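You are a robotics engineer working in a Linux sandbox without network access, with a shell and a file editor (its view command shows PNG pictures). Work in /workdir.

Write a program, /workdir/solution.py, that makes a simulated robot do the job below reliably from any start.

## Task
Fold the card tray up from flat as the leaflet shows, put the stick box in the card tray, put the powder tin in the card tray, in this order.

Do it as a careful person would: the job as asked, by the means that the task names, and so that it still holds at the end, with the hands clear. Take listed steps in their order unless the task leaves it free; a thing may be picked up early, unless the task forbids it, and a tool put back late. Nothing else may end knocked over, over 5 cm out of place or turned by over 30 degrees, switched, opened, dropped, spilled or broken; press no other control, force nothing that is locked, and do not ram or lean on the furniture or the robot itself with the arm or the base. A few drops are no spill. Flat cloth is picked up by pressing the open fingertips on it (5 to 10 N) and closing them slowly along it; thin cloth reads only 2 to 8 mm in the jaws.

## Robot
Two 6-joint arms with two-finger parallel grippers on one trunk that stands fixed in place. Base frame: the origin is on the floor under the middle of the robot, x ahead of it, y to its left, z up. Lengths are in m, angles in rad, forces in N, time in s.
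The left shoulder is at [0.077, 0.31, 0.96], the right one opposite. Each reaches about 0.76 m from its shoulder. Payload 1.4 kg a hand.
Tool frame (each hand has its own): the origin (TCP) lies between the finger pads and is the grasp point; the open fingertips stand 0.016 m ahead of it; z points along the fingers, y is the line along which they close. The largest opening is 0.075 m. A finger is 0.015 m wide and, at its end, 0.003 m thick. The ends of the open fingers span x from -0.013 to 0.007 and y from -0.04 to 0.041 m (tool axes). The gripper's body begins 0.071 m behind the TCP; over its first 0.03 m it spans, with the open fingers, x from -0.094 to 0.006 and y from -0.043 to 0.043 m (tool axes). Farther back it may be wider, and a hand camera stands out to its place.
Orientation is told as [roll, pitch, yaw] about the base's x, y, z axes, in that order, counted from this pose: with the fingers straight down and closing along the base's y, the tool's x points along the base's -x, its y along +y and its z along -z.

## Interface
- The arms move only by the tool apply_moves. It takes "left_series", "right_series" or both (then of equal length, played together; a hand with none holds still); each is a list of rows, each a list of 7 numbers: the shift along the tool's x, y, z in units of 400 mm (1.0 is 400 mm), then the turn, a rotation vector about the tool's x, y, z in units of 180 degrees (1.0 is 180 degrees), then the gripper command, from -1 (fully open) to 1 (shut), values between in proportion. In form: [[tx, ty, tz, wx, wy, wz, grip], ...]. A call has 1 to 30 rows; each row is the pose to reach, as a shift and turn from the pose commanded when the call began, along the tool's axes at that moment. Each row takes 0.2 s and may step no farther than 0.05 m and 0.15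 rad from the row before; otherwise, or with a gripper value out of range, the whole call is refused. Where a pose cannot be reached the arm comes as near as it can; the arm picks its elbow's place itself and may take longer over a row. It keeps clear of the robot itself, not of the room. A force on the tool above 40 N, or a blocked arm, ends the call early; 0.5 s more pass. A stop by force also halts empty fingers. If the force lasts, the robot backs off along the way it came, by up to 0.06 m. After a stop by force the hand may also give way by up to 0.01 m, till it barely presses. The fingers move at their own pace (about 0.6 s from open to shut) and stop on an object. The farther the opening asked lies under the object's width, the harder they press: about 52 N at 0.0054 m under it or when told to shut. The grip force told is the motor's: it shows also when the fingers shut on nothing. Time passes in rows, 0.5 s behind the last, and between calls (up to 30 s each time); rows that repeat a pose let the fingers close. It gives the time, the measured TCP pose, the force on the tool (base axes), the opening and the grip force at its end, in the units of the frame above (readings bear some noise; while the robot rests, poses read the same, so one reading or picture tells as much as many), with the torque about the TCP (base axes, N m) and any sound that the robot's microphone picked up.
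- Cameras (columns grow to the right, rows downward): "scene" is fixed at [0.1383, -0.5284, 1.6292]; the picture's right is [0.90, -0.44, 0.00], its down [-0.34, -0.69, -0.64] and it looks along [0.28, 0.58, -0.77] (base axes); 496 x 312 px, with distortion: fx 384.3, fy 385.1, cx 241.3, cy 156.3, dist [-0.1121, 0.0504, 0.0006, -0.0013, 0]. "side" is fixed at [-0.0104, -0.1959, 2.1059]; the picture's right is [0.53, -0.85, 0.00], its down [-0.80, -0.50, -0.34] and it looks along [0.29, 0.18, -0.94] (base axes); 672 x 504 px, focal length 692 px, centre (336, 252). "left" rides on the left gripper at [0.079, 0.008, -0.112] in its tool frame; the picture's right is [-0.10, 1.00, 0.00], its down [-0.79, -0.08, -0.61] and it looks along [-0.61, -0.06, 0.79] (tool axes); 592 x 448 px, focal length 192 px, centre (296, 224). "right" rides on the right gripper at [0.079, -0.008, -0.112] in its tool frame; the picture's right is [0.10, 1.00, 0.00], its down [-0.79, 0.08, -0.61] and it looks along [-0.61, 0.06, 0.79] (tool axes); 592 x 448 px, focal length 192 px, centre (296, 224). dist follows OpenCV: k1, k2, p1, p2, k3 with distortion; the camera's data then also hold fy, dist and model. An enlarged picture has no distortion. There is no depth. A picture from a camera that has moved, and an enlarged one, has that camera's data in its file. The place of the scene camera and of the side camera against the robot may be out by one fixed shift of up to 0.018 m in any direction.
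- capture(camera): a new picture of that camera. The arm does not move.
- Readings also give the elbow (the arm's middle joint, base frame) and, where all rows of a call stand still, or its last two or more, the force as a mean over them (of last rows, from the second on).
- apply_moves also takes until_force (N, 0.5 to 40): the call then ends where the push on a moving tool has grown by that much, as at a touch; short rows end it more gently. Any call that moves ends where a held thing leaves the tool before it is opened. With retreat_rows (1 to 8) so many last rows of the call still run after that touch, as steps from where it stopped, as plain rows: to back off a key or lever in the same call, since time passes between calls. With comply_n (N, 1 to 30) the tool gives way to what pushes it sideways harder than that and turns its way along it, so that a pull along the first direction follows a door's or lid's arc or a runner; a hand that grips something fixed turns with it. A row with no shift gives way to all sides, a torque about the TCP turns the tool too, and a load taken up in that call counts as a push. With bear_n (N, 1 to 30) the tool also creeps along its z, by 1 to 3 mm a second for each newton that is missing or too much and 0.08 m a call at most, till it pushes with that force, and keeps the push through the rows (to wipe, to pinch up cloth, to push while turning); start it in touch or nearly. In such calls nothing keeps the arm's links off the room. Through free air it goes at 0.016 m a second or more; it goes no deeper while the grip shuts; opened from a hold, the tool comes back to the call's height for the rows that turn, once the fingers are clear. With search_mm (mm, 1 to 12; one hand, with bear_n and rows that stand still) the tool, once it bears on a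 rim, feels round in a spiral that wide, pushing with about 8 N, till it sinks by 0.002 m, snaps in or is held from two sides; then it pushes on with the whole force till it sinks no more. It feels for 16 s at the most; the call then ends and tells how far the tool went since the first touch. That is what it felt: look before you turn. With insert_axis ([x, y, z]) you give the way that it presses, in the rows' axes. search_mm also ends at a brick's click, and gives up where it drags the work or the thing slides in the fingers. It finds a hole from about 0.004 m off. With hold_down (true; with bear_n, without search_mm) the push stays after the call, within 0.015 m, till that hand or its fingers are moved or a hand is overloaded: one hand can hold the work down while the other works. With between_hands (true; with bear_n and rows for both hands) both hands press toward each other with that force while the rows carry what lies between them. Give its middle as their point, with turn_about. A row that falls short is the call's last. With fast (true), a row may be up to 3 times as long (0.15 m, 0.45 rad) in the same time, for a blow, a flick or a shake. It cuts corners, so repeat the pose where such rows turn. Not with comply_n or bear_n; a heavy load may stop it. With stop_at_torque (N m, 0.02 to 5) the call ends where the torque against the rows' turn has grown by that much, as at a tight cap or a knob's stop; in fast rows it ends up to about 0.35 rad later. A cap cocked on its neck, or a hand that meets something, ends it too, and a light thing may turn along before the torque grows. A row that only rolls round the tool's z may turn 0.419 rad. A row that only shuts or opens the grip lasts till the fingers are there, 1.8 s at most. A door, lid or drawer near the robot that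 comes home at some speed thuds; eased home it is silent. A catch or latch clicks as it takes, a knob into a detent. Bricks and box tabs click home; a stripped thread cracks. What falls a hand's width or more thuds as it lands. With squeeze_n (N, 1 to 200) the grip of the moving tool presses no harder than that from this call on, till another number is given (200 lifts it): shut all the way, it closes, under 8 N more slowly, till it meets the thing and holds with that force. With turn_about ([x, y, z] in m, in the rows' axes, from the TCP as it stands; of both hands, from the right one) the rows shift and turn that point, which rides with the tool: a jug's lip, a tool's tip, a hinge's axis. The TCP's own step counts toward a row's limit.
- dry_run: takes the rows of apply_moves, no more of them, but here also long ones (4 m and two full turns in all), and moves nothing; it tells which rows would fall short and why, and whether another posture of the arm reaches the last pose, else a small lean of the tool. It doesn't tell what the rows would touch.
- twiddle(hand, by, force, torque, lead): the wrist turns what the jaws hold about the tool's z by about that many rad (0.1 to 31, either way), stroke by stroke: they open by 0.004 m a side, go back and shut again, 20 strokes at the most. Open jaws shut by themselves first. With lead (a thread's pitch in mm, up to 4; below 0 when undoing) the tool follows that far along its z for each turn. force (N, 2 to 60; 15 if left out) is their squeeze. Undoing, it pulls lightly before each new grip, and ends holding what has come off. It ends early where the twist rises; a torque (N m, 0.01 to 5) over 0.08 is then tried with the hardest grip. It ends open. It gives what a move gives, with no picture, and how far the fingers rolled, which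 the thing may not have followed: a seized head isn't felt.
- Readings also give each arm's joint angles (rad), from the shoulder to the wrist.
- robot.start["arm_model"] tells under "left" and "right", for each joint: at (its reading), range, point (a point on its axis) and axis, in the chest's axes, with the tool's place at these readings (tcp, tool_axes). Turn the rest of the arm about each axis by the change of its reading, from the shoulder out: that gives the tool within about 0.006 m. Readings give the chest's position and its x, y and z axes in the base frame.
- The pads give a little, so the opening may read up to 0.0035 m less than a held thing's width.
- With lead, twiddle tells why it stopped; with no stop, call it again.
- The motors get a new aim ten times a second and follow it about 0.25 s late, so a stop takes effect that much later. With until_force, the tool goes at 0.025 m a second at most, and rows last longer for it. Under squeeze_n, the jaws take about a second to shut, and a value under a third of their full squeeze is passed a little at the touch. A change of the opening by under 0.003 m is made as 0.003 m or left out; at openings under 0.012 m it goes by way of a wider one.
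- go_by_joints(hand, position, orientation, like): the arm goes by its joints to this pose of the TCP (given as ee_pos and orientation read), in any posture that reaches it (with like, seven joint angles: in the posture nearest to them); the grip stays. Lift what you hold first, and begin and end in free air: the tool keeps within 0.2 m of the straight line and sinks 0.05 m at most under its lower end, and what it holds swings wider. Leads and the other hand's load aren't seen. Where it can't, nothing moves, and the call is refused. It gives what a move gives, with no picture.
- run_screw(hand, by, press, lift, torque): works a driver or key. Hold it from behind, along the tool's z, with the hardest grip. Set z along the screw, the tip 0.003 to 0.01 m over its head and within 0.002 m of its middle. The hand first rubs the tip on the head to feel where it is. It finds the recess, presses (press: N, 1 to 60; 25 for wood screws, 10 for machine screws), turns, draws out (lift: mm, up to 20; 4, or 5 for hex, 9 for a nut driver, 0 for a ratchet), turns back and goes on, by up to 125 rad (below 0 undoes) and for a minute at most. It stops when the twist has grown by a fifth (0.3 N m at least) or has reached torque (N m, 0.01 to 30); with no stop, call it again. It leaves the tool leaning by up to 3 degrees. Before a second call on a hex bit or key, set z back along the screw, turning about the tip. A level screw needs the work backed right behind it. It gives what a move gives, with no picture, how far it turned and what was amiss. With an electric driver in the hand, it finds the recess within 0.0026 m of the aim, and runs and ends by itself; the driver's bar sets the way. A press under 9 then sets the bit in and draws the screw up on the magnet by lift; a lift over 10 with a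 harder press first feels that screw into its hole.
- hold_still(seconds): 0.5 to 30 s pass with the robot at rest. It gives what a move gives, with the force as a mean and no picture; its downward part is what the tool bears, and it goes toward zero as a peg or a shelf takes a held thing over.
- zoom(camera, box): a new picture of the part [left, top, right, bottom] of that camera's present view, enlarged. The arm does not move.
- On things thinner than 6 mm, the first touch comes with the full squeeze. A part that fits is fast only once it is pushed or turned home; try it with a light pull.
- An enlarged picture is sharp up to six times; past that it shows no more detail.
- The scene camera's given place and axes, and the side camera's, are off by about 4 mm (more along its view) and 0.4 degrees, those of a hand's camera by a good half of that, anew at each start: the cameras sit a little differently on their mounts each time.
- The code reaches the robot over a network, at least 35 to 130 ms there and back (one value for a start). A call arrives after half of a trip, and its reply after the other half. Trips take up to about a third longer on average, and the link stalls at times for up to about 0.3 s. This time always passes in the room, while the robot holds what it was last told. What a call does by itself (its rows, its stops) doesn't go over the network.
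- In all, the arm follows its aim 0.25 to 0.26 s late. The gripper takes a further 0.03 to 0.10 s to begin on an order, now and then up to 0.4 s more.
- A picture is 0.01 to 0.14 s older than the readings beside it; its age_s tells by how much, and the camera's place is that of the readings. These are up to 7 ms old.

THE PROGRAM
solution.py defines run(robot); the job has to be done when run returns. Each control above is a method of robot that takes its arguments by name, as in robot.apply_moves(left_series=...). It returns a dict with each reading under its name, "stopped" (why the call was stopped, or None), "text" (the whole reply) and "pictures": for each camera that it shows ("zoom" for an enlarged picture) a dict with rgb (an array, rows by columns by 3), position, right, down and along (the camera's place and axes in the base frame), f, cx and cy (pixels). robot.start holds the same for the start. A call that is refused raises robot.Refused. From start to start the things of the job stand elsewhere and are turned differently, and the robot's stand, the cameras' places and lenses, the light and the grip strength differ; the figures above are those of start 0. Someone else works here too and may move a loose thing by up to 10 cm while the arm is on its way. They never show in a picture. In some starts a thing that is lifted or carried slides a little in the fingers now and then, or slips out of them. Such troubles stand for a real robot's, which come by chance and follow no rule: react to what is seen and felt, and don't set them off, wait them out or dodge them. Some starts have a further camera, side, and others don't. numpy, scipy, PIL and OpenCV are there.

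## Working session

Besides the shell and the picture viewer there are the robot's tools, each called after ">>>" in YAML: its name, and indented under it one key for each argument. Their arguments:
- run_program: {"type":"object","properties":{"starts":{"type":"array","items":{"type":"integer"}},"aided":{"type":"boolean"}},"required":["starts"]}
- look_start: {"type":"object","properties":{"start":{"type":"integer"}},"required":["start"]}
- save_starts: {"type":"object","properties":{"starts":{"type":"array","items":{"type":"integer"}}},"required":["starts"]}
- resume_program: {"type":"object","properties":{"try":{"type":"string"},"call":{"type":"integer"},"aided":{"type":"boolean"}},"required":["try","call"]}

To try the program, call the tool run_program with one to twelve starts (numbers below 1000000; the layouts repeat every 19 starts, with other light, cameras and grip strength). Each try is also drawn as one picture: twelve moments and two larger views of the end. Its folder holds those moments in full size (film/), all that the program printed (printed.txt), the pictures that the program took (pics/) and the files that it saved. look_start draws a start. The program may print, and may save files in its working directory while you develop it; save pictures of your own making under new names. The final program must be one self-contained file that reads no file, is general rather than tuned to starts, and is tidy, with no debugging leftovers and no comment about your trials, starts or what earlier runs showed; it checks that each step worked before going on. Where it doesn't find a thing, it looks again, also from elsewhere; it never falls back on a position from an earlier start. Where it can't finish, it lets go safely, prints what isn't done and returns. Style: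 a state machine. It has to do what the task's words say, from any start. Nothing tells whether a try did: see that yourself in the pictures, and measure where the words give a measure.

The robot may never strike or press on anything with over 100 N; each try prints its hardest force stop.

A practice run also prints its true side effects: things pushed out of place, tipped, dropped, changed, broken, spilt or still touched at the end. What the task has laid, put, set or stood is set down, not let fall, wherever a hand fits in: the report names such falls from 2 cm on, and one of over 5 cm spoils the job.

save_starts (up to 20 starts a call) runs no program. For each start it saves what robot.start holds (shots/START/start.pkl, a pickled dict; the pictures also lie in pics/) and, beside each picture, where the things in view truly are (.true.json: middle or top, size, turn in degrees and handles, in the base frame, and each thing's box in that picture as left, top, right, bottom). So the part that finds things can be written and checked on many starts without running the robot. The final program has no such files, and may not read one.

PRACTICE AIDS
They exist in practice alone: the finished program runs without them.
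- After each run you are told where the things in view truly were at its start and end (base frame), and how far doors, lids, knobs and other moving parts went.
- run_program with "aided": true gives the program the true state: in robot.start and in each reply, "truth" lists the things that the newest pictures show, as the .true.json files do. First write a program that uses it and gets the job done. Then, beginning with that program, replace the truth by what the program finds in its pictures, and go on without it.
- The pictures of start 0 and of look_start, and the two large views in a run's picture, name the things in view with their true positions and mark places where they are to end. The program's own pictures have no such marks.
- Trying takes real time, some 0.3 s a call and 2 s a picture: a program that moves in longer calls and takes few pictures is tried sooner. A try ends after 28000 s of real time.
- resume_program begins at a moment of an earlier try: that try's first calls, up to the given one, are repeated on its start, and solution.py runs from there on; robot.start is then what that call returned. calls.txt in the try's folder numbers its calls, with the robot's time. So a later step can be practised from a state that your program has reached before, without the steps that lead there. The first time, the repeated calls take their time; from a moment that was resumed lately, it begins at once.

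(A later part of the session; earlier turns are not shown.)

```bash
cd /workdir && cat src/c_plan.py
```

```text
# ---------------------------------------------------------------------------------- strokes

# `point` (tool mm) goes to `at` (tray mm) at `pace` mm a row, pushes with `force`, then waits.
Way = namedtuple('Way', 'at stance opening point force pace wait', defaults=(TIP, 0 * Z, 20, 0))
Stroke = namedtuple('Stroke', 'cost hand ways')
Plan = namedtuple('Plan', 'score room hand ways pin')
NO_ERROR = np.zeros(6)
BASE = Frame(0 * Z, np.eye(3))
FINGER_FLEX = 0.8
PIN_FORCE = 20
CARD_FRICTION = 0.4
ROOMY = 20
TRUNK = Block(0.835 * Z, np.eye(3), vec(0.158, 1, 0.028)), Block(1.1 * Z, np.eye(3), vec(0.125, 1, 0.25))
# Points on the two edges of the shut fingers, from their tip.
BLADE = np.array([(x, side * (3 + up / 10 + up ** 2 / 330), -up) for up in range(0, 50, 4)
                  for x in (7 + up / 18, -8 - up * 0.95) for side in (1, -1)])


def goal_of(tray, way, error=NO_ERROR):
    """The pose to ask of a hand whose fingertips lie off their reading by `error`."""
    rot, force = turn(-np.radians(error[3:])) @ tray.rot @ way.stance, way.force @ tray.rot.T
    flex = FINGER_FLEX * (force - rot[..., 2] * (force * rot[..., 2]).sum(-1, keepdims=True))
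    tips = (way.at + apply(way.stance, TIP - way.point)) @ tray.rot.T + flex
    return Goal(tray.pos + (tips - rot @ TIP - error[:3]) / 1000, rot, way.opening,
                np.concatenate([force, np.cross(apply(rot, way.point) / 1000, force)], -1))


def stacked(ways):
    return Way(*map(np.array, zip(*ways)))


def fingertip(hold, toward, opening):
    """The tip's gripping edge on the finger that lies to that side."""
    return TIP + V * np.sign(hold[:, 1] @ toward) * opening / 2


def catch_ways(hinge, out, hold):
    """Gets a finger under a long wall's flat edge and swings it up to 30 degrees about the hinge.

    The fingertip lands on the table, slides lightly up to the edge and presses down beside it. It carries
    the edge by friction, far enough for the crease to keep some of the bend, and then takes a deeper bite.
    """
    point, length = fingertip(hold, out, OPEN), 2 * FLOOR_V + WALL

    def beside(ahead, up, push=0, down=0, pace=20):
        return Way(hinge + out * (length + ahead) + Z * up, hold, OPEN, point, -Z * down - out * push, pace)

    def carry(angle, pace, push=7, lift=1, wait=0):
        ray = swung(out, Z, angle)
        force = lift * swung(out, Z, angle + 90) - push * ray
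        return Way(hinge + ray * length, hold, OPEN, point, force, pace, wait)

    return [beside(10, 90), beside(10, 12), beside(9, -2, pace=2), beside(9, 0, 0, 6),
            beside(0, -3, 9, 1, 1), beside(0, -1, 9, 0, 0.5), beside(0, -3, 5, 12), beside(0, -3, 7, 5, 2),
            carry(0.8, 1), carry(6, 4), carry(17, 8, wait=3), carry(28, 8, wait=3),
            carry(14, 8, lift=0), carry(8, 8, 0, 0), beside(10, 16, pace=8), beside(10, 5, pace=5),
            beside(0, 5, 6, pace=3), carry(10, 4, 6), carry(20, 8, 6), carry(30, 8, 4)]


def slide_strokes(shift):
    """Draws the flat blank along under pressed fingertips; it trails straight behind them."""
    way_out = unit(shift)
    spot = way_out / max(abs(way_out[0]) / 100, abs(way_out[1]) / 90, 1e-9) + 2 * Z
    for hand, web, lean in itertools.product(HANDS, range(0, 181, 30), (0, 15)):
        def at(point, force=0 * Z, pace=15):
            return Way(point, stance(web, lean * way_out), 0, TIP, force, pace)

        yield Stroke(lean / 5, hand, [at(spot + 85 * Z), at(spot + 12 * Z), at(spot, pace=2), at(spot, -10 * Z),
                                      at(spot, 4.5 * way_out - 10 * Z), at(spot + shift, 4.5 * way_out - 10 * Z, 6),
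                                      at(spot + shift), at(spot + shift + 85 * Z)])


def lift_strokes(sv, lean):
    """Swings the floor up by this wall's edge, about the far wall's crease, and grips the wall.

    A hand that leans sideways is twisted for the first bite, so that its fingertip's low corner leads.
    """
    out = sv * V
    for hand, u, side in itertools.product(HANDS, (75, 50, 20), (0, 12, 24)):
        twisted, hold = (turn(V * END[hand] * math.radians(side)) @ stance(90 + END[hand] * (90 - sv * twist), lean * out)
                         for twist in (min(side, 10), 0))
        hinge = vec(END[hand] * u, -sv * FLOOR_V, 0)
        ways = catch_ways(hinge, out, twisted)[:14] + catch_ways(hinge, out, hold)[14:]
        ways += [Way(hinge + out * ahead + Z * up, hold, opening, fingertip(hold, out, opening), -out * push, 7, wait)
                 for ahead, up, opening, push, wait in ((143, 124, OPEN, 4, 0), (115, 138, OPEN, 3, 0),
                                                        (110, 124, OPEN, 2, 0), (108, 124, 30, 1.5, 0),
                                                        (82, 124, 0, 1, 6))]
        yield Stroke(side / 4, hand, ways)


def lifted_floor(tray, sv):
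    """The block that the blank fills at the top of the lift."""
    rot = tray.rot @ turn(sv * U * math.radians(52))
    return Block(tray.pos + sv * (0.1 * rot[:, 1] - FLOOR_V / 1000 * tray.rot[:, 1]), rot, vec(0.234, 0.07, 0.002))


def lift_gap(tray, sv):
    """How far the blank stays from the robot's trunk while it is lifted."""
    hinge = -sv * FLOOR_V / 1000 * V
    points = np.vstack([(BLANK[sv * (BLANK - hinge)[:, 1] > 0] - hinge) @ turn(sv * U * angle).T + hinge
                        for angle in np.radians(range(15, 60, 8))])
    return np.min([block_gap(tray.pos[..., None, :] + points @ tray.rot.T, block) for block in TRUNK], (0, -1))


def drag_strokes(folds):
    """Grips a long wall, to move the tray by it."""
    for hand, sv, u, side in itertools.product(HANDS, (-1, 1), (0, 45), (0, 15, 30)):
        grip = Way(vec(END[hand] * u, sv * FLOOR_V, 24), stance(90 + 90 * END[hand], END[hand] * side * U), 0, pace=3, wait=0.5)
        ways = [Way(grip.at + 22 * sv * V + up * Z, grip.stance, OPEN) for up in (66, 0)]
        yield Stroke(side / 5 + u / 20 + abs(folds['wall', sv] - 90) / 2, hand, ways + [grip])


def wall_strokes(sv, folds):
    """Pushes a long wall right over. The finger presses on the edge and rises faster than it, or it would jam."""
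    out, start = sv * V, folds['wall', sv]
    for hand, u, side, lean, gap in itertools.product(HANDS, (80, 55, 30), (0, 15), (10, 0, -8), (OPEN, 36)):
        hold = turn(V * END[hand] * math.radians(side)) @ stance(90 + 90 * END[hand], lean * out)
        finger = swung(Z, out, lean)

        def touch(angle, radius, shift, push=0, opening=OPEN, wait=0):
            at = vec(END[hand] * u, sv * FLOOR_V, 2) + radius * swung(out, Z, angle) + shift
            return Way(at, hold, opening, fingertip(hold, out, opening),
                       push * swung(out, Z, angle + 90 + max(angle - 120, 0) / 2), 7 if push else 15, wait)

        bite = min(22, WALL * math.sin(math.radians(start)) - 1 + OPEN * min(finger @ out, 0))
        ways = [touch(start, WALL, 14 * out - bite * finger + up * Z) for up in (80, 0)]
        ways.append(touch(start, WALL, out - bite * finger, 2)._replace(force=-2 * out))
        ways += [touch(angle, WALL, out - np.interp(angle, (start, 70), (bite, 11 - lean / 5)) * finger, 2)
                 for angle in (35, 50, 70) if angle > start + 5]
        ways += [touch(90, 46, 2 * out, 3.5, gap), touch(115, 42, 2 * out, 4.5, gap), touch(135, 42, out + Z, 6, gap),
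                 touch(149, 42, out + Z, 15, gap, 15), touch(130, 42, out + Z, 3, gap), touch(105, 42, 2 * (out + Z), 0, gap),
                 touch(90, 45, 18 * out, 0, gap), touch(90, 95, 18 * out, 0, gap)]
        yield Stroke(side / 5 + (10 - lean) / 5 + (22 - bite) / 2, hand, ways)


def ear_strokes(su, sv, folds, depth):
    """Sweeps an ear in with shut fingers. A touch low down and far out is best: it spares the wall."""
    rise, inward = (swung(sv * V, Z, min(folds['wall', sv], 90) + more) for more in (0, 90))
    root, start = vec(su * EAR_U, sv * FLOOR_V, 0) + 24 * rise, folds['ear', su, sv]
    for web, side, back in itertools.product(range(120, -31, -30), (0, 15, 30), (-8, 0, 12, 24)):
        hold, ways, cost = stance(90 + su * web, (su * side, -back, 0)), [], side / 30 + abs(back) / 24
        blade = BLADE @ hold.T
        blade = blade[blade[:, 2] < 28]
        path = [(start, 14, 66, 0), (start, 14, 0, 0)] + [(angle, 0, 0, 0) for angle in np.linspace(start, 105, 5)]
        for angle, clear, up, wait in path + [(128, 0, 0, 0), (depth, 0, 0, 10), (125, 0, 0, 0), (100, 3, 0, 0),
                                              (80, 8, 0, 0), (80, 8, 66, 0)]:
            along, push = (swung(su * U, inward, angle + more) for more in (0, 90))
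            touch = blade[(blade @ push).argmax()]
            at = root + (50 - touch @ along / 2) * along - push * (touch @ push + clear) + Z * up
            ways.append(Way(at, hold, 0, force=push * (not clear), pace=12, wait=wait))
            cost += (touch[2] / 20 + touch @ push / 8) * (angle < 40) + max(-touch @ along - 12, 0) / 20
        yield Stroke(cost, LEFT if su < 0 else RIGHT, ways)


def end_stances(su, side):
    for back in (0, 10, 20, 30):
        yield back / 4, turn(U * math.radians(back)) @ stance(90, su * side * U)


def on_flap(su, outer, bend, along, off=0):
    """A point of an inner wall, `off` mm before the face that ends up inside the tray."""
    out, top = su * U, min(0.7 * bend, 90)
    return (out * FLOOR_U + Z * CARD / 2 + OUTER * swung(out, Z, outer) + TOP * swung(out, Z, outer + top)
            + along * swung(out, Z, outer + bend) + off * swung(out, Z, outer + bend - 90))


def raise_strokes(su):
    """Scoops an end flap up, stands it against the long walls and breaks its upper crease."""
    out = su * U
    for lean, (cost, upright) in itertools.product((25, 15), end_stances(su, 0)):
        def push(at, force=0, wait=0, lean=lean):
            hold = turn(su * V * math.radians(lean)) @ upright
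            return Way(at, hold, OPEN, fingertip(hold, out, OPEN), -out * force, 8 if force else 15, wait)

        def under(angle, bite, clear=0):
            return out * (FLOOR_U + clear) + FLAP * swung(out, Z, angle) - bite * swung(Z, out, lean)

        ways = [push(under(14, 26, 22) + 80 * Z), push(under(14, 26, 22) + 6 * Z), push(under(14, 26), 1.5)]
        ways += [push(under(angle, bite), 1.5) for angle, bite in ((28, 24), (45, 22), (60, 24), (75, 28))]
        ways += [push(on_flap(su, 88, 12, 25, 2), 2, lean=10), push(on_flap(su, 90, 35, 25, 2), 4, lean=5),
                 push(on_flap(su, 90, 60, 30, 2), 3, 12, 5), push(on_flap(su, 70, 45, 30, 2), lean=5),
                 push(on_flap(su, 50, 30, 30, 12), lean=5), push(on_flap(su, 50, 30, 30, 12) + 50 * Z, lean=5)]
        yield Stroke(cost + (25 - lean) / 2, LEFT if su < 0 else RIGHT, ways)


def roll_strokes(su, folds):
    """Rolls the inner wall over with one finger, then pinches the double wall till its tabs take."""
    out, outer, bend = su * U, folds['outer', su], folds['top', su] + folds['inner', su]
    for cost, upright in end_stances(su, 0):
        def press(outer, bend, off=2, shift=0 * Z, down=0, opening=66, pace=6, along=40, push=0):
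            hold = turn(su * V * math.radians(np.clip(115 - outer - bend, 0, 15))) @ upright
            return Way(on_flap(su, outer, bend, along, off) + shift, hold, opening, fingertip(hold, -out, opening),
                       -down * Z - push * out, pace)

        overhang = max(0, (INNER - 28) * math.cos(math.radians(outer + bend)))
        ways = [press(outer, bend, 2, (overhang + clear) * out + up * Z, pace=15, along=28)
                for clear, up in ((24, 55), (24, 0), (3, 0))]
        for slope, along in ((100, 28), (130, 30), (155, 34), (175, 38)):
            risen = min(outer + 0.48 * (slope - outer - bend), 86)
            if slope > outer + bend:
                ways.append(press(risen, slope - risen, down=1, along=along, push=1))
        ways += [press(86, 112, down=4), press(86, 126, down=4, opening=56)]
        ways += [press(87, 137, 1, down=3, opening=44, pace=4), press(88, 146, 1, down=3, opening=38, pace=4)]
        ways.append(Way(out * (FLOOR_U - 3.3) + Z * 19, upright, 0, pace=8, wait=3))
        yield Stroke(cost, LEFT if su < 0 else RIGHT, ways)


def seat_strokes(su):
    """Presses on a double wall's ridge with both fingertips, which drives its tabs home."""
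    hand = LEFT if su < 0 else RIGHT
    for side in (0, 12):
        ridge = Way(vec(su * 104, 0, 62), stance(90 + 90 * su, su * side * U), 40, pace=2)
        above, near = (ridge._replace(at=ridge.at + up * Z, pace=15) for up in (40, 10))
        yield Stroke(side / 3, hand, [above, near, ridge, ridge._replace(force=-26 * Z, wait=6), ridge, above])


def carry_strokes(name, start, end):
    """Takes the box or the tin from one frame to another: four ways to pick it up, four to set it down."""
    headings = range(0, 360, 180 if name == BOX else 30)
    askew = itertools.product((0, -20, 20, -40, 40), (0, -15, 15)) if name == BOX else [(0, 0)]
    for hand, web, pitch, (skew, roll) in itertools.product(HANDS, headings, (0, -15, 15, -30, -45), askew):
        pitched = turn(V * math.radians(pitch))
        hold = start.rot @ yawed(web + skew) @ turn(U * math.radians(roll)) @ pitched @ DOWN
        point = TIP - (7 if name == BOX else 14) * Z
        middle, loose = Z * (SIZES[name][2] / 2 + 1 + abs(roll) / 4), SIZES[name][1] + 16
        ways = [Way(start.pos + middle + up * Z, hold, opening, point, pace=pace, wait=wait)
                for up, opening, pace, wait in ((75, OPEN, 20, 0), (0, OPEN, 8, 0.5), (0, 0, 8, 1), (95, 0, 10, 0))]
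        for end_web in headings[::1 if name == BOX else 3]:
            hold, down = end.rot @ yawed(end_web) @ pitched @ DOWN, end.pos + middle
            yield Stroke(abs(pitch) / 5 + abs(skew) / 4 + abs(roll) / 2, hand, ways + [
                Way(down + 95 * Z, hold, 0, point), Way(down + 12 * Z, hold, 0, point, pace=10),
                Way(down, hold, 0, point, -2 * Z, 2), Way(down, hold, loose, point, wait=1),
                Way(down + 95 * Z, hold, loose, point, pace=10)])


def pin_ways(across):
    """The ways to pin the card, on lines along the tray that lie at these v."""
    leans = [0 * U] + [tip * swung(U, V, toward) for tip in (14, 28, 40) for toward in range(-210, 31, 30)]
    ways = []
    for web, lean, opening in itertools.product(range(-30, 211, 30), leans, (0, 40)):
        hold = stance(web, lean)
        if opening == 0 or abs(hold[2, 1]) > 0.3:
            point = fingertip(hold, -Z, opening) - U * np.clip(40 * hold[2, 0], -8, 8)
            ways += [Way(vec(u, v, CARD), hold, opening, point, -PIN_FORCE * Z)
                     for u in (-80, -50, -20, 0, 20, 50, 80) for v in across]
    return stacked(ways)


def wall_grips(sides, angle):
    """The ways to hold a long wall at this angle, pressing the tray down by it."""
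    ways = []
    for sv, web, side, u in itertools.product(sides, (-1, 1), (-25, -12, 0, 12), (-90, -80, -70, -50, -20, 10, 40)):
        hold = turn(U * sv * math.radians(angle - 90)) @ stance(90 - 90 * web, web * side * U)
        ways.append(Way(vec(web * u, sv * FLOOR_V, 0) + 30 * swung(sv * V, Z, angle), hold, 0, TIP, -14 * Z))
    return stacked(ways)


FLOOR_PINS = pin_ways((-40, -20, 0, 20))
WALL_PINS = {sv: pin_ways([sv * (FLOOR_V + 25)]) for sv in (-1, 1)}


def same_hold(pins, pin):
    return (abs(pins.at - pin.at) < 4).all(-1) & (abs(pins.stance - pin.stance) < 0.1).all((-1, -2)) & (pins.opening == pin.opening)


def hardest_push(ways):
    return max(ways, key=lambda way: np.linalg.norm(way.force[:2]))


def pin_grip(pins, ways):
    """For each pin, in hundredths, how much of the tray's friction on the table the stroke leaves."""
    push = hardest_push(ways)
    spread = np.hypot(FLOOR_U, FLOOR_V) - (pins.at[:, 0] / 13) ** 2
    twist = np.cross(push.at - pins.at, push.force)[:, 2] / spread
    return 100 - 100 * np.hypot(twist, np.linalg.norm(push.force[:2]) / 3) / (CARD_FRICTION * PIN_FORCE)


def own_room(q, balls):
    """How far, in mm, an arm is from the trunk and its limits; a joint's degree counts as two.

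    What is lower than the trunk's beam has had to pass it on the way down.
    """
    passing = np.maximum(balls, (-1, -1, TRUNK[0].pos[2]))
    trunk = (np.minimum(*(block_gap(passing, block) for block in TRUNK)) - RADII)[..., :len(HAND_BALLS)].min(-1)
    longest, length = ((UPPER_ARM + FOREARM) * np.cos((elbow - FOREARM_BEND) / 2) for elbow in (JOINT_LOW[2], q[..., 2]))
    return np.minimum(1000 * np.minimum(trunk, longest - length), 2 * np.degrees(joint_room(q)))


def between(start, end, share):
    return Frame(start.pos + (end.pos - start.pos) * share, start.rot @ turn(rotvec(start.rot.T @ end.rot) * share))


def footprint(name, place):
    return place.pos[..., None, :] + TOPS[name].points * (1, 1, 0) @ place.rot.T / 1000


class World:
    """What is known of the tray, of what stands round it, of the arms' faults, and of ways that have failed."""

    def __init__(self):
        self.tray = self.bench = None
        self.folds = dict.fromkeys(HINGES, 0.0)
        self.things, self.rims, self.failed = {}, [], []
        self.faults = np.zeros(36)

    def latched(self, su):
        outer, top, inner = (self.folds[hinge] for hinge in FLAPS[su])
        return outer > 78 and top + inner > 160

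    def folded(self):
        return self.latched(-1) and self.latched(1)

    def wall_angle(self):
        """Long walls are held a little short of upright, which lifts their ears, till an end ties them."""
        return 90 if self.latched(-1) or self.latched(1) else 86

    def fast_folds(self):
        """The folds that keep their angle whatever brushes them: of latched ends, and of ends never bent."""
        folds = {}
        for su, flap in FLAPS.items():
            if self.latched(su):
                folds |= dict.fromkeys(flap + [('ear', su, -1), ('ear', su, 1)], 90.0)
            elif sum(self.folds[hinge] for hinge in flap) < 8:
                folds |= dict.fromkeys(flap, 0.0)
        return folds

    def on_table(self, points):
        """How far inside the table's edges these points are."""
        return np.min([1 + 0 * points[..., 0]] + [(rim.pos - points) @ rim.rot[:, 1] for rim in self.rims], 0)

    def before_leaflet(self, points):
        leaflet = self.things[LEAFLET]
        return block_gap(points, Block(leaflet.pos + 0.3 * leaflet.rot[:, 1], leaflet.rot, leaflet.half + 0.3 * V))

    def in_tray(self, place):
        """A place on the table, in the tray's frame."""
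        return Frame((place.pos - self.tray.pos) @ self.tray.rot * (1000, 1000, 0), self.tray.rot.T @ place.rot)

    def outline(self, name):
        """A thing's footprint in the tray's frame."""
        return 1000 * (footprint(name, self.things[name]) - self.tray.pos) @ self.tray.rot[:, :2]

    def inside(self, name):
        return (abs(self.outline(name)) < (105, 70)).all()

    def packing_place(self, name):
        """The box goes to the left; the tin goes in the middle of the room that is left beside it."""
        u = -28 if name == BOX else (self.outline(BOX)[:, 0].max() + INSIDE_U) / 2
        return Frame(vec(u, 0, CARD), np.eye(3))

    def off_bench(self):
        """How far, in mm, the tray's ends are from where it is best worked on."""
        return 1000 * max(math.dist(*(f.pos + 0.15 * su * f.rot[:, 0] for f in (self.tray, self.bench))) for su in (-1, 1))

    def out_of_the_way(self, points, bench):
        """The gap from these points to the blank on its way to the bench, and to the fingers at its ends."""
        blocks = [Block(*between(self.tray, bench, share), half) for share in (0.35, 0.7, 1)
                  for half in (vec(0.234, 0.066, 1), vec(0.162, 0.122, 1))]
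        blocks.append(Block(bench.pos + 0.02 * bench.rot[:, 1], bench.rot, vec(0.28, 0.04, 1)))
        return np.min([block_gap(points, block) for block in blocks], (0, -1))

    def choose_bench(self):
        """The place for folding: square before the robot, on the table, and clear of other things."""
        def cost(bench):
            def ring(u, v):
                return bench.pos + grid(0 * Z, 1, 1, 1, 0) * (u, v, 0) @ bench.rot.T

            reach = max(math.dist(SHOULDER[hand][:2], (bench.pos + bench.rot @ (0.08 * END[hand], 0.066, 0))[:2]) for hand in HANDS)
            awkward = np.r_[(bench.pos[:2] - (0.385, 0)) / (0.035, 0.05), heading(bench.rot[:, 1]) / 12,
                            np.minimum([(0.515 - reach) / 0.006, self.on_table(ring(0.11, 0.085)).min() / 0.015,
                                        (self.before_leaflet(ring(0.16, 0.125)).min() - 0.03) / 0.006], 0)]
            return awkward @ awkward + 2 * len(self.in_the_way(bench, 0.012))

        places = grid(vec(0.41, 0, self.tray.pos[2]), 0.015, 0.09, 0.12, 0)
        benches = sorted((Frame(pos, yawed(yaw)) for pos in places for yaw in range(-114, -65, 6)), key=cost)
        self.bench = next((bench for bench in benches[:40]
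                           if all(self.free_place(name, bench)[0] > 0.01 for name in self.in_the_way(bench))), benches[0])

    def stiff_walls(self):
        """The long walls that the blank can be lifted by; one that is already creased would buckle."""
        return [sv for sv in (1, -1) if self.folds['wall', sv] < self.folds['wall', -sv] + 6]

    def lifting_place(self):
        """A place near the bench where the blank, turned as it is, lies clear and can be lifted."""
        places = grid(self.bench.pos, 0.01, 0.12, 0.12, 0)
        outline = places[:, None] + BLANK @ self.tray.rot.T
        room = np.min([self.before_leaflet(outline)] + [block_gap(outline, self.things[name]) + 0.015 for name in SIZES], (0, -1))
        room = np.minimum(room, np.max([lift_gap(Frame(places, self.tray.rot), sv) - 0.01 for sv in self.stiff_walls()], 0))
        return Frame(places[np.argmax(np.minimum(room, 0.025) - np.linalg.norm(places - self.bench.pos, axis=1) / 5)], self.tray.rot)

    def in_the_way(self, bench, gap=0.004):
        return [name for name in SIZES if self.out_of_the_way(footprint(name, self.things[name]), bench) < gap]

    def free_place(self, name, bench):
        """The room at the nearest place on the table where this thing is out of the way, and that place."""
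        thing, other = self.things[name], self.things[TIN if name == BOX else BOX]
        places, found = grid(thing.pos, 0.01, 0.35, 0.2, 0), []
        for yaw in range(-90, 90, 15) if name == BOX else [0]:
            points = footprint(name, Frame(places, yawed(yaw) @ thing.rot))
            room = np.min([self.out_of_the_way(points, bench), self.on_table(points).min(-1) - 0.005,
                           block_gap(points, Block(*self.tray, vec(0.234, 0.125, 1))).min(-1) + 0.01,
                           self.before_leaflet(points).min(-1) - 0.03, block_gap(points, other).min(-1) - 0.03,
                           places[:, 0] - 0.25, 0.62 - places[:, 0]], 0)
            scores = np.minimum(room, 0.03) - np.linalg.norm(places - thing.pos, axis=1) / 30 - abs(yaw) / 30000
            found.append((scores.max(), Frame(places[scores.argmax()], yawed(yaw) @ thing.rot)))
        return max(found, key=lambda entry: entry[0])

    def postures(self, hand, ways, obstacles):
        """The room that the arm has at each way, and its balls there: as it truly stands, is aimed, and reads."""
        goal, (_, steady, offsets) = goal_of(self.tray, ways), self.faults.reshape(2, 3, 6)[HANDS.index(hand)]
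        read = joints(hand, *goal_of(self.tray, ways, steady)[:2]) - np.radians(offsets)
        q = np.stack([joints(hand, goal.pos, goal.rot), strained(hand, read, goal.wrench), read])
        balls = arm_balls(hand, q, goal.opening)
        return np.minimum(self.clearance(balls[0], obstacles), own_room(q, balls).min(0)), balls

    def obstacles(self, touched=()):
        """Blocks to keep clear of, each with the first ball that has to, and a gap that it is let off."""
        blocks = self.things | panel_blocks(self.tray, self.folds)
        return [(block, len(FINGER_BALLS) * (name in touched), 0.01 * (name in self.folds)) for name, block in blocks.items()]

    def clearance(self, balls, obstacles):
        """How far, in mm, an arm is from the table and the obstacles."""
        gaps = [(balls[..., 2] - RADII - self.tray.pos[2])[..., 8:]]
        gaps += [(block_gap(balls, block) - RADII + slack)[..., first:] for block, first, slack in obstacles]
        return 1000 * np.concatenate(gaps, -1).min(-1)

    def distrust(self, ways):
        return 8 * sum(same_hold(ways, way) for way in self.failed)

    def plan(self, strokes, pins=None, swept=(), touched=HINGES, held=None):
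        """The stroke, and the place for the other hand to pin the tray, that leave most room."""
        ranked, obstacles = [], self.obstacles(touched)
        for cost, hand, ways in strokes:
            room, balls = self.postures(hand, stacked(ways), obstacles)
            pressed = [self.tray.pos + self.tray.rot @ way.at / 1000 for way in ways if way.at[2] < 0]
            room = min(room.min(), ROOMY, *(1000 * self.on_table(point) for point in pressed))
            ranked.append((room, cost + self.distrust(ways[0]), hand, ways, balls))
        ranked.sort(key=lambda entry: entry[1] - entry[0])
        if pins is None:
            room, cost, hand, ways, _ = ranked[0]
            return Plan(room - cost, room, hand, ways, None)
        best, known = Plan(-math.inf, None, None, None, None), {}
        pins = pins._replace(force=pins.force - hardest_push(ways).force * vec(1, 1, 0) / 2)
        costs = 8 * np.linalg.norm(pins.stance[:, :2, 2], axis=1) + np.abs(pins.at - pins.at.mean(0)) @ vec(0.025, 0.07, 0)
        costs += self.distrust(pins) - (8 * same_hold(pins, held) if held else 0)
        obstacles = self.obstacles(HINGES[:2] if pins.at[0, 2] > 20 else ()) + [(block, 0, 0.01) for block in swept]
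        for room, cost, hand, ways, balls in ranked[:12]:
            if room - cost - costs.min() <= best.score:
                break
            if hand not in known:
                known[hand] = self.postures(OTHER[hand], pins, obstacles)
            free, pinning = known[hand]
            nearest = balls[1, np.argmax(END[hand] * balls[1, :, :len(HAND_BALLS), 1].mean(-1))]
            free = np.min([np.minimum(free, room), pin_grip(pins, ways) / 2, 1000 * arm_gap(pinning[0], nearest),
                           END[hand] * (hardest_push(ways).at[0] - pins.at[:, 0]),
                           1000 * self.on_table(self.tray.pos + pins.at @ self.tray.rot.T / 1000)], 0)
            order = np.argsort(costs - free)
            for some in np.array_split(order, len(order) // 40)[:40]:
                if free[some[0]] - costs[some[0]] - cost <= best.score:
                    break
                gaps = [1000 * arm_gap(standing[some], moving) for standing, moving in zip(pinning, balls[[0, 1, 1]])]
                rooms = np.min([free[some], *gaps], 0)
                pick = np.argmax(rooms - costs[some])
                if rooms[pick] - costs[some[pick]] - cost > best.score:
                    pin = Way(*(field[some[pick]] for field in pins))
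                    best = Plan(rooms[pick] - costs[some[pick]] - cost, rooms[pick], hand, ways, pin)
        return best
```

```bash
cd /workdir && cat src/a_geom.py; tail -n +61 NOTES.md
```

```text
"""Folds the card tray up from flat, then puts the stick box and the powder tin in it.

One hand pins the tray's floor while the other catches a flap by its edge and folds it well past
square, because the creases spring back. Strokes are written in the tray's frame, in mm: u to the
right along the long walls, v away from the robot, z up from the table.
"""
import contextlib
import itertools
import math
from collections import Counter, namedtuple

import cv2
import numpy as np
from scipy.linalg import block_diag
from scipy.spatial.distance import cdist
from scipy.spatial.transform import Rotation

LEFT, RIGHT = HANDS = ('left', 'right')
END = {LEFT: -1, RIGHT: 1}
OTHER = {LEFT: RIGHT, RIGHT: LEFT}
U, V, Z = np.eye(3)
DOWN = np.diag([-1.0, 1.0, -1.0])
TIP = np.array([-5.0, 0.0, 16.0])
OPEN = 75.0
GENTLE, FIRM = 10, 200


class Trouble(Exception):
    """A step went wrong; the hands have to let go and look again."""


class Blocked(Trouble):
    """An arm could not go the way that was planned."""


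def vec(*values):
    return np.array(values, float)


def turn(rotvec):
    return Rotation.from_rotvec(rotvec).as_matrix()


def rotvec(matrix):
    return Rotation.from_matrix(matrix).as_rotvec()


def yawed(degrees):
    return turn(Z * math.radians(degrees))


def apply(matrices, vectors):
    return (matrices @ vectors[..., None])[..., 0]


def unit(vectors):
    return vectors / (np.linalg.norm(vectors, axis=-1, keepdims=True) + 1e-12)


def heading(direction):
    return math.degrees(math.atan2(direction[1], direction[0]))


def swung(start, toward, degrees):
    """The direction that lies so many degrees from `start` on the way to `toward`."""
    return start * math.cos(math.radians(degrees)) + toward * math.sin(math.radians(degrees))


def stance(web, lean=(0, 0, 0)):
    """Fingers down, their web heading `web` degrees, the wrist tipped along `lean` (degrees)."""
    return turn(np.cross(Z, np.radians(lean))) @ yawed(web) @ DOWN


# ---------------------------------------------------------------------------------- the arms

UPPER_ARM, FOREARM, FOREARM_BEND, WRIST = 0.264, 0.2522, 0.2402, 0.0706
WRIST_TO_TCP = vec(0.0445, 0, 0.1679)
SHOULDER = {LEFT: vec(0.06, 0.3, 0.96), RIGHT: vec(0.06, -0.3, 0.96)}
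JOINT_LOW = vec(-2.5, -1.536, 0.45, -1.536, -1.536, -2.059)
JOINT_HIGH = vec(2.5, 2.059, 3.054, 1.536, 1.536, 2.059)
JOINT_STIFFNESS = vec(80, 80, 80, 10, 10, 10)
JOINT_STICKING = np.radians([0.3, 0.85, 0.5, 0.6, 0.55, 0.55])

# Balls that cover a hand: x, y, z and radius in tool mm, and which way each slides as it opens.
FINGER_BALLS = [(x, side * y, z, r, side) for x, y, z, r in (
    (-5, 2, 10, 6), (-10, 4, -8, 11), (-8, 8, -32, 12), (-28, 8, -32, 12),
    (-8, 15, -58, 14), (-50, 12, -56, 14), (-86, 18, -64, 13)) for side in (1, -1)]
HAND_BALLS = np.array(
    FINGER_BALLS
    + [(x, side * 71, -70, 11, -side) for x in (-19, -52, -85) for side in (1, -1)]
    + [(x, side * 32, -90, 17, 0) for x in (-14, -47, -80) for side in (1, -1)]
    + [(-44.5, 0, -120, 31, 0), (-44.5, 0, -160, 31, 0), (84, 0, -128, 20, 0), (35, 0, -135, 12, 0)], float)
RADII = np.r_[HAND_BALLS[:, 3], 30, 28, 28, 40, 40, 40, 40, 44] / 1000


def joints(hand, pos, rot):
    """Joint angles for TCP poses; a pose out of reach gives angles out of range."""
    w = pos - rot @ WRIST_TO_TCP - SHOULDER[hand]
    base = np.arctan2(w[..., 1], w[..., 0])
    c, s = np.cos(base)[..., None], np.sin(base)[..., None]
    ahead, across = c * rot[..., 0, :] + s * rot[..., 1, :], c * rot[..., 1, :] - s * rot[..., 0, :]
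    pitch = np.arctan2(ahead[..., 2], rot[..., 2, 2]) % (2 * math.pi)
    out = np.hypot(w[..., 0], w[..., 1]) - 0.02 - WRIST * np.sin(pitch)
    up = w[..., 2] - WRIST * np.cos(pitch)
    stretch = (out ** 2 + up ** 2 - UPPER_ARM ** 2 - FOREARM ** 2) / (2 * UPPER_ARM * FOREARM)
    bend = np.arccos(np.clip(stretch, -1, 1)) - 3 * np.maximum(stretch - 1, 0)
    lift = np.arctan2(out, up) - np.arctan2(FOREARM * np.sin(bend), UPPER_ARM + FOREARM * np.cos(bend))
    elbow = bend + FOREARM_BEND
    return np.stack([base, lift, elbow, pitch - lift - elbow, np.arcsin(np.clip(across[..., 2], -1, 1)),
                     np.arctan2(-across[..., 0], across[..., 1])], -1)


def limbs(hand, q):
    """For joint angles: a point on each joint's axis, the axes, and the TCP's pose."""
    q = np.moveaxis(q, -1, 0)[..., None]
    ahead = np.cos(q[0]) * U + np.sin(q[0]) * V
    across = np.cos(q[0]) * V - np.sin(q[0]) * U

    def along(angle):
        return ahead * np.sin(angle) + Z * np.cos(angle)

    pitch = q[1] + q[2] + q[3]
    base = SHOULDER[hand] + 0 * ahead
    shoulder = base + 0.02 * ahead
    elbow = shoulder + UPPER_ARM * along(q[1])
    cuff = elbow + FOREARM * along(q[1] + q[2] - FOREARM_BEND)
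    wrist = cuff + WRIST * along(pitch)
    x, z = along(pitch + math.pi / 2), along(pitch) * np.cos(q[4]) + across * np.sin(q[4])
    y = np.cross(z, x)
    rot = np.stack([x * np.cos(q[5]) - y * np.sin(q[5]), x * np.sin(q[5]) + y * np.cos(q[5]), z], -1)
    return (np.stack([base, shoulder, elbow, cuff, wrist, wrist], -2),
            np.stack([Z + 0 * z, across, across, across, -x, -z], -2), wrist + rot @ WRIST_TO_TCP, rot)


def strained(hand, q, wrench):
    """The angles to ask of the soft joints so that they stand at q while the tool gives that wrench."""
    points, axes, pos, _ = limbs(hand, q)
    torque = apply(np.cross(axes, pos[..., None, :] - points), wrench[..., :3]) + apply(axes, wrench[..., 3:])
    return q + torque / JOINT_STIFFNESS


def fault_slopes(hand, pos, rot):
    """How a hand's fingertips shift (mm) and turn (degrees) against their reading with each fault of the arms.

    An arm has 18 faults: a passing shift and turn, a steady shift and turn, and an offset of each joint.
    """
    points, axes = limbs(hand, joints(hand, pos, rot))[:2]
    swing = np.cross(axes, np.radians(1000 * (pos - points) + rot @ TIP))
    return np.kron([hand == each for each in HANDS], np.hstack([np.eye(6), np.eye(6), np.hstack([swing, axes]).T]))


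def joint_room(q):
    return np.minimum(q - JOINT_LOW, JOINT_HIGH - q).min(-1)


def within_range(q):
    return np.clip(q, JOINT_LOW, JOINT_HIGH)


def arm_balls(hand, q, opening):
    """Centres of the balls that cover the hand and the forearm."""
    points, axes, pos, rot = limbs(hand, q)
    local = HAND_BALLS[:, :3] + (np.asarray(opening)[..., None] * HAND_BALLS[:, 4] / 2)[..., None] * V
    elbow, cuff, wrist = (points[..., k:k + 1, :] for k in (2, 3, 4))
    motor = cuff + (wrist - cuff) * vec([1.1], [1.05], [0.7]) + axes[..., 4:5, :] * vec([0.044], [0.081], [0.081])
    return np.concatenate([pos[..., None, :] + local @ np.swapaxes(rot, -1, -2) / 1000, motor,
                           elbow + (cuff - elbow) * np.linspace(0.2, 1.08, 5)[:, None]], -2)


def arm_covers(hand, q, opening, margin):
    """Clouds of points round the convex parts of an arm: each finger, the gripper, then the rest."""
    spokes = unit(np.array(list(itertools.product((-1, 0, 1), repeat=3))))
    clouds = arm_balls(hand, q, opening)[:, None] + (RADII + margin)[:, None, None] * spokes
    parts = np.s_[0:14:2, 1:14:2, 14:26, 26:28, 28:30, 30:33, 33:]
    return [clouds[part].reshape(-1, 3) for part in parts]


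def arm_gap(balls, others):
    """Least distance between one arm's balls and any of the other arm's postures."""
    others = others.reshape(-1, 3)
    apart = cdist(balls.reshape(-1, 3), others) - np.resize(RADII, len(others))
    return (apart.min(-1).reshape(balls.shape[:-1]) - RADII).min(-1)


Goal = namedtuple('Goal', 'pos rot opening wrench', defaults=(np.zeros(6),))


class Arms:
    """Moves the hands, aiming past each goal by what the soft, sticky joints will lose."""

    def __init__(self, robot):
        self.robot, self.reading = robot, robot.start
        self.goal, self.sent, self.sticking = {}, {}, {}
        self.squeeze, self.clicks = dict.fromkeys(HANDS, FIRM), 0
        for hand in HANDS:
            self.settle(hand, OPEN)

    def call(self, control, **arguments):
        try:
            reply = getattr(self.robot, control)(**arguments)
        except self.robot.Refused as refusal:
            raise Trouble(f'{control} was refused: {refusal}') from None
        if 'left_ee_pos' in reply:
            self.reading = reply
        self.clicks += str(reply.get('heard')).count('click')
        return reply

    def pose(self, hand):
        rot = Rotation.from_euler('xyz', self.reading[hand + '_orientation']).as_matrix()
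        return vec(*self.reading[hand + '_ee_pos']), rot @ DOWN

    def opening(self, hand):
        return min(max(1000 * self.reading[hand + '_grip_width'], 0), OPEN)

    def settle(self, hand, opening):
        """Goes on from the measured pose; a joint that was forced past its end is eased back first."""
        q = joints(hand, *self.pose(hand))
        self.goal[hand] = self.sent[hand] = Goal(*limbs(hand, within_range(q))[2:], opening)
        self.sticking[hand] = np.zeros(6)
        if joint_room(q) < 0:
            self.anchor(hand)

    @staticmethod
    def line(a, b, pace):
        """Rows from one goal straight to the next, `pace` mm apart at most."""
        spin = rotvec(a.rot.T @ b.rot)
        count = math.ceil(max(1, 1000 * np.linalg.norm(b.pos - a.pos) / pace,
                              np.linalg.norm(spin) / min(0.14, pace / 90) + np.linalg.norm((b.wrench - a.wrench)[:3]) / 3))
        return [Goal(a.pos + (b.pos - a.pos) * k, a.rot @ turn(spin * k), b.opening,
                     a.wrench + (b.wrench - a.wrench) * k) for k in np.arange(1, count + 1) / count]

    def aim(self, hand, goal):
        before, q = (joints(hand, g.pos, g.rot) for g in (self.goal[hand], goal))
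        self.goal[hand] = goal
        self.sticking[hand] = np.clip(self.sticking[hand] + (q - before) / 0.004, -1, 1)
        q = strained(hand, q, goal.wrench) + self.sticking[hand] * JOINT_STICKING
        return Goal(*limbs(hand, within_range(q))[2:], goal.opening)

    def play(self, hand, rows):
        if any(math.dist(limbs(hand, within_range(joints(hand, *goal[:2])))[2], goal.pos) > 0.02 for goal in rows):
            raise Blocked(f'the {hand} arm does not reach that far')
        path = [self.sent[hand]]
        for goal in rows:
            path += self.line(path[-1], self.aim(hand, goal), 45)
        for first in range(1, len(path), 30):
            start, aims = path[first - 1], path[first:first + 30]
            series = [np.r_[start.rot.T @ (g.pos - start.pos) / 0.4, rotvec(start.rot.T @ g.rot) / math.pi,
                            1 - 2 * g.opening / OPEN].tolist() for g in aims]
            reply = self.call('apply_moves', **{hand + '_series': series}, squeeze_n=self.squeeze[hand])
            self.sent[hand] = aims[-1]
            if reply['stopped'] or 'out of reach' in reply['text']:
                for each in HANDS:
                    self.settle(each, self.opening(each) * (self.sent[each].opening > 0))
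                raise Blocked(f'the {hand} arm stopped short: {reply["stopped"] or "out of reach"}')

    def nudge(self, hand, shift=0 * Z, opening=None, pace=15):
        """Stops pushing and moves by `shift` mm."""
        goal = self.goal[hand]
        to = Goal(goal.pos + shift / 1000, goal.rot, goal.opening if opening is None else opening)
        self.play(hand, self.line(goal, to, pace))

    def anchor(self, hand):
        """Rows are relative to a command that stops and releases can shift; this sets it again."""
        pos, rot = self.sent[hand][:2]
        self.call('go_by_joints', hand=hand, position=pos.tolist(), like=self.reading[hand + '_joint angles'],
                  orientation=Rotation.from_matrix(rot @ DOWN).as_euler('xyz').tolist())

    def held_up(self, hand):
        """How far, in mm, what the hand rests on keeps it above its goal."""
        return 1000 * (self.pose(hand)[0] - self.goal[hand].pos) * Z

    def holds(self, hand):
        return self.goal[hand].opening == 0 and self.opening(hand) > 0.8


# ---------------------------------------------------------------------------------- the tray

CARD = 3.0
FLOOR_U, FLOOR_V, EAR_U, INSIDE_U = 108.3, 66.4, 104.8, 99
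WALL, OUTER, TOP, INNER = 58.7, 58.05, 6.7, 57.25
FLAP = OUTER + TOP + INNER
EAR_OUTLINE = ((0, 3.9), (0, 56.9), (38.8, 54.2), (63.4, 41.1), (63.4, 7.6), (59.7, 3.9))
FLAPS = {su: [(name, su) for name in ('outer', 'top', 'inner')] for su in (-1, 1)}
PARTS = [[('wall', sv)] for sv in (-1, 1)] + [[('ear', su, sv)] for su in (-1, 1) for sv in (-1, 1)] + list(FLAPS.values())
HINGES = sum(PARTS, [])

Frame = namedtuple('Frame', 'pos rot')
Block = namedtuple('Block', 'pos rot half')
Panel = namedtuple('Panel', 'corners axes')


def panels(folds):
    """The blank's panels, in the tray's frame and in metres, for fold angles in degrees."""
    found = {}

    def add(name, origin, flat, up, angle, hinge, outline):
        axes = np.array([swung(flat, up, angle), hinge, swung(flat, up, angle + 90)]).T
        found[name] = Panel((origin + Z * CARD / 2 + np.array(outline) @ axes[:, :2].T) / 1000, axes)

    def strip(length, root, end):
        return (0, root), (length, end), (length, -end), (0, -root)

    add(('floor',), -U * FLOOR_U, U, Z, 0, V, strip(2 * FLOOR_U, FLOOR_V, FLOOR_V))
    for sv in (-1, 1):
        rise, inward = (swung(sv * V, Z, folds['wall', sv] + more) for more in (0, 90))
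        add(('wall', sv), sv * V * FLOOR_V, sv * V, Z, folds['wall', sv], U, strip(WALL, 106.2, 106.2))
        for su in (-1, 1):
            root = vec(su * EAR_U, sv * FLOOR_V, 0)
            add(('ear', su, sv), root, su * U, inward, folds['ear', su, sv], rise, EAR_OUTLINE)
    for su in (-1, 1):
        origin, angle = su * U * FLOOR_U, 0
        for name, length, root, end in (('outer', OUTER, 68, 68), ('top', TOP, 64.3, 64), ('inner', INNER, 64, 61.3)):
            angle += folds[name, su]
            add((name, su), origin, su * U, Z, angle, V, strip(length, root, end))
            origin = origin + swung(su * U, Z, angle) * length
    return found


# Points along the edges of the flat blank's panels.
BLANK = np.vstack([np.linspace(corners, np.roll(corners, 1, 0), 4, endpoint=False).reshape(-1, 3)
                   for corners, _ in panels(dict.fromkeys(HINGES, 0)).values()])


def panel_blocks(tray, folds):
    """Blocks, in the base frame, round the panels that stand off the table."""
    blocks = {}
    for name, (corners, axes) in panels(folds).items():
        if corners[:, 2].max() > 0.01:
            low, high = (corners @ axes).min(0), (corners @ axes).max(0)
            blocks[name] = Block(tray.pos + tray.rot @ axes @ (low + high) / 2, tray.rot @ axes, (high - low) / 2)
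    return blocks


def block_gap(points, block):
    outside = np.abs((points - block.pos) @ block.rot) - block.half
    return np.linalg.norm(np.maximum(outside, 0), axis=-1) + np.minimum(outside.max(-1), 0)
```

```bash
cd /workdir && cat tools/vis.py; ls dev/things2 | wc -l; ls dev/things2 | tr '\n' ' '; OMP_NUM_THREADS=1 python3 tools/seek.py t 071_start9:442-471
```

```text
# offline helpers for vision tests
import glob,sys,pickle,time,os,json
exec(''.join(open(f).read() for f in sorted(glob.glob('/workdir/src/[a-y]_*.py'))))
def mkview(r,h,pic=None,mount=0*Z):
    pose=lambda h:(vec(*r[h+'_ee_pos']),OLD['from_rpy'](r[h+'_orientation']))
    C=lambda k,m:arm_covers(k,joints(k,*pose(k)),1000*r[k+'_grip_width'],m)
    p,R=pose(h); return View(pic or r['pictures'][h],p+R@TIP/1000,R@mount,C(h,.005)[:4]+C(OTHER[h],.008))
def samples(runs):
    for run in runs:
        try: L=pickle.load(open(run+'/log.pkl','rb'))
        except Exception: continue
        last=None
        for e in L:
            r=e['r']
            if 'left_ee_pos' in r: last=r
            for h in HANDS:
                if h in r.get('pictures',{}) and last and 'T' in e:
                    yield f"{os.path.basename(run)[:3]}@{e['n']}{h[0]}",h,last,mkview(last,h,r['pictures'][h]),Frame(*OLD['tray_truth'](e['T'])),dict.fromkeys(HINGES,0.)|true_folds(e['T']),e['T']
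def draw(fit,name='',k=2):
    im=fit.view.rgb[...,::-1].copy(); im[np.isnan(fit.view.tones[...,0]),0]=160; o=cv2.resize(im,None,fx=k,fy=k,interpolation=cv2.INTER_CUBIC); m=fit.match(1)
    for p,n,s in zip(m.pixels,m.normal,m.strength.max(1)):
        c=(p+.5)*k-.5; t=vec(-n[1],n[0])*2*k; cv2.line(o,tuple(((c-t)*8).astype(int)),tuple(((c+t)*8).astype(int)),(0,255,0) if s>.33 else (0,0,255),1,cv2.LINE_AA,3)
    cv2.putText(o,name,(5,25),0,.8,(255,0,0),2); return o
def sheet(ims,cols,out='/tmp/m.png',w=None):
    if w: ims=[cv2.resize(i,(w,int(i.shape[0]*w/i.shape[1])),interpolation=cv2.INTER_AREA) for i in ims]
    ims=ims+[0*ims[0]]*(-len(ims)%cols); cv2.imwrite(out,np.vstack([np.hstack(ims[i:i+cols]) for i in range(0,len(ims),cols)]))
def shot(s):
    r=pickle.load(open(f'/workdir/shots/{s}/start.pkl','rb'))
    return r,{t['name']:t for f in glob.glob(f'/workdir/shots/{s}/pics/*.true.json') for t in json.load(open(f))['things']}
def topdown(sights,z,k=400):
    P=np.stack(np.meshgrid(1-np.arange(.9*k)/k,.65-np.arange(1.3*k)/k,[z],indexing='ij'),-1)[:,:,0]; acc=0; n=1e-6
    for v,c in sights:
        px=v.pixels(c,P).astype(np.float32); m=np.isfinite(v.at(c,P)[...,:1]); acc=acc+cv2.remap(v.rgb[...,::-1],px,None,cv2.INTER_LINEAR)*1.*m; n=n+m
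    return (acc/n).astype(np.uint8).copy(),lambda p:(int((.65-p[1])*k),int((1-p[0])*k))
def captures(run):
    """(call entry, hand, View, state before look or None) for new-style runs"""
    run=glob.glob(f'/workdir/runs/{run}')[0]; L=pickle.load(open(run+'/log.pkl','rb')); looks={n:s for n,h,s in L['looks']}
    caps=[e for e in L['log'] if e['name']=='capture']
    files=[f for f in sorted(glob.glob(run+'/pics/*.png'),key=lambda f:int(os.path.basename(f).split('_')[0])) if not os.path.basename(f).startswith('000')][-len(caps):]
    mounts=rich(L['marks'][max(L['marks'])]['eyes'])['mount']; last=None; k=0
    for e in L['log']:
        if 'left_ee_pos' in e['r']: last=e['r']
        if e['name']=='capture':
            h=list(e['r']['pictures'])[0]; f=files[k]; k+=1; assert h in f,(f,h)
            if h not in HANDS: continue
            yield e,h,(lambda last=last,h=h,e=e,f=f:mkview(last,h,e['r']['pictures'][h]|dict(rgb=cv2.imread(f)[...,::-1].copy()),mounts[h])),(rich(looks[e['n']]) if e['n'] in looks else None),f
def thing_set(pat='*'):
    for f in sorted(glob.glob(f'/workdir/dev/things/{pat}.pkl')):
        for x in pickle.load(open(f,'rb')):
            x=rich(x); v=View.__new__(View); vars(v).update(x['v']); v.tones=v.tones.astype(np.float32); v.rgb=cv2.imdecode(v.rgb,1); W=World(); vars(W).update(x['W'])
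            yield x['name'],v,x['cam'],W,x['true']
12
068_start0.pkl 068_start1.pkl 068_start12.pkl 068_start14.pkl 068_start5.pkl 068_start8.pkl 069_start1.pkl 069_start10.pkl 069_start11.pkl 069_start12.pkl 069_start17.pkl 069_start2.pkl 446 right [ 0.591  -0.347   0.7426] 0.07 [-2  4] wide 0.02 [-102 -149] table 0.137 leaflet 0.046
452 left [ 0.591  -0.347   0.7426] -0.09 [-9  7] wide -0.09 [-9  7] table 0.137 leaflet 0.046
453 right [ 0.591  -0.347   0.7426] 0.00 [2 2] wide 0.00 [2 2] table 0.137 leaflet 0.046
458 left [ 0.591  -0.347   0.7426] -0.06 [-2  8] wide -0.09 [ 26 110] table 0.137 leaflet 0.046
459 right [ 0.591  -0.347   0.7426] 0.03 [ 0 -2] wide 0.03 [ 0 -2] table 0.137 leaflet 0.046
464 left [ 0.591  -0.347   0.7426] -0.04 [2 5] wide -0.04 [2 5] table 0.137 leaflet 0.046
465 right hidden
470 left [ 0.591  -0.347   0.7426] -0.11 [-2  3] wide -0.13 [ 59 154] table 0.137 leaflet 0.046
471 right [ 0.591  -0.347   0.7426] 0.11 [4 1] wide 0.11 [4 1] table 0.137 leaflet 0.046
```

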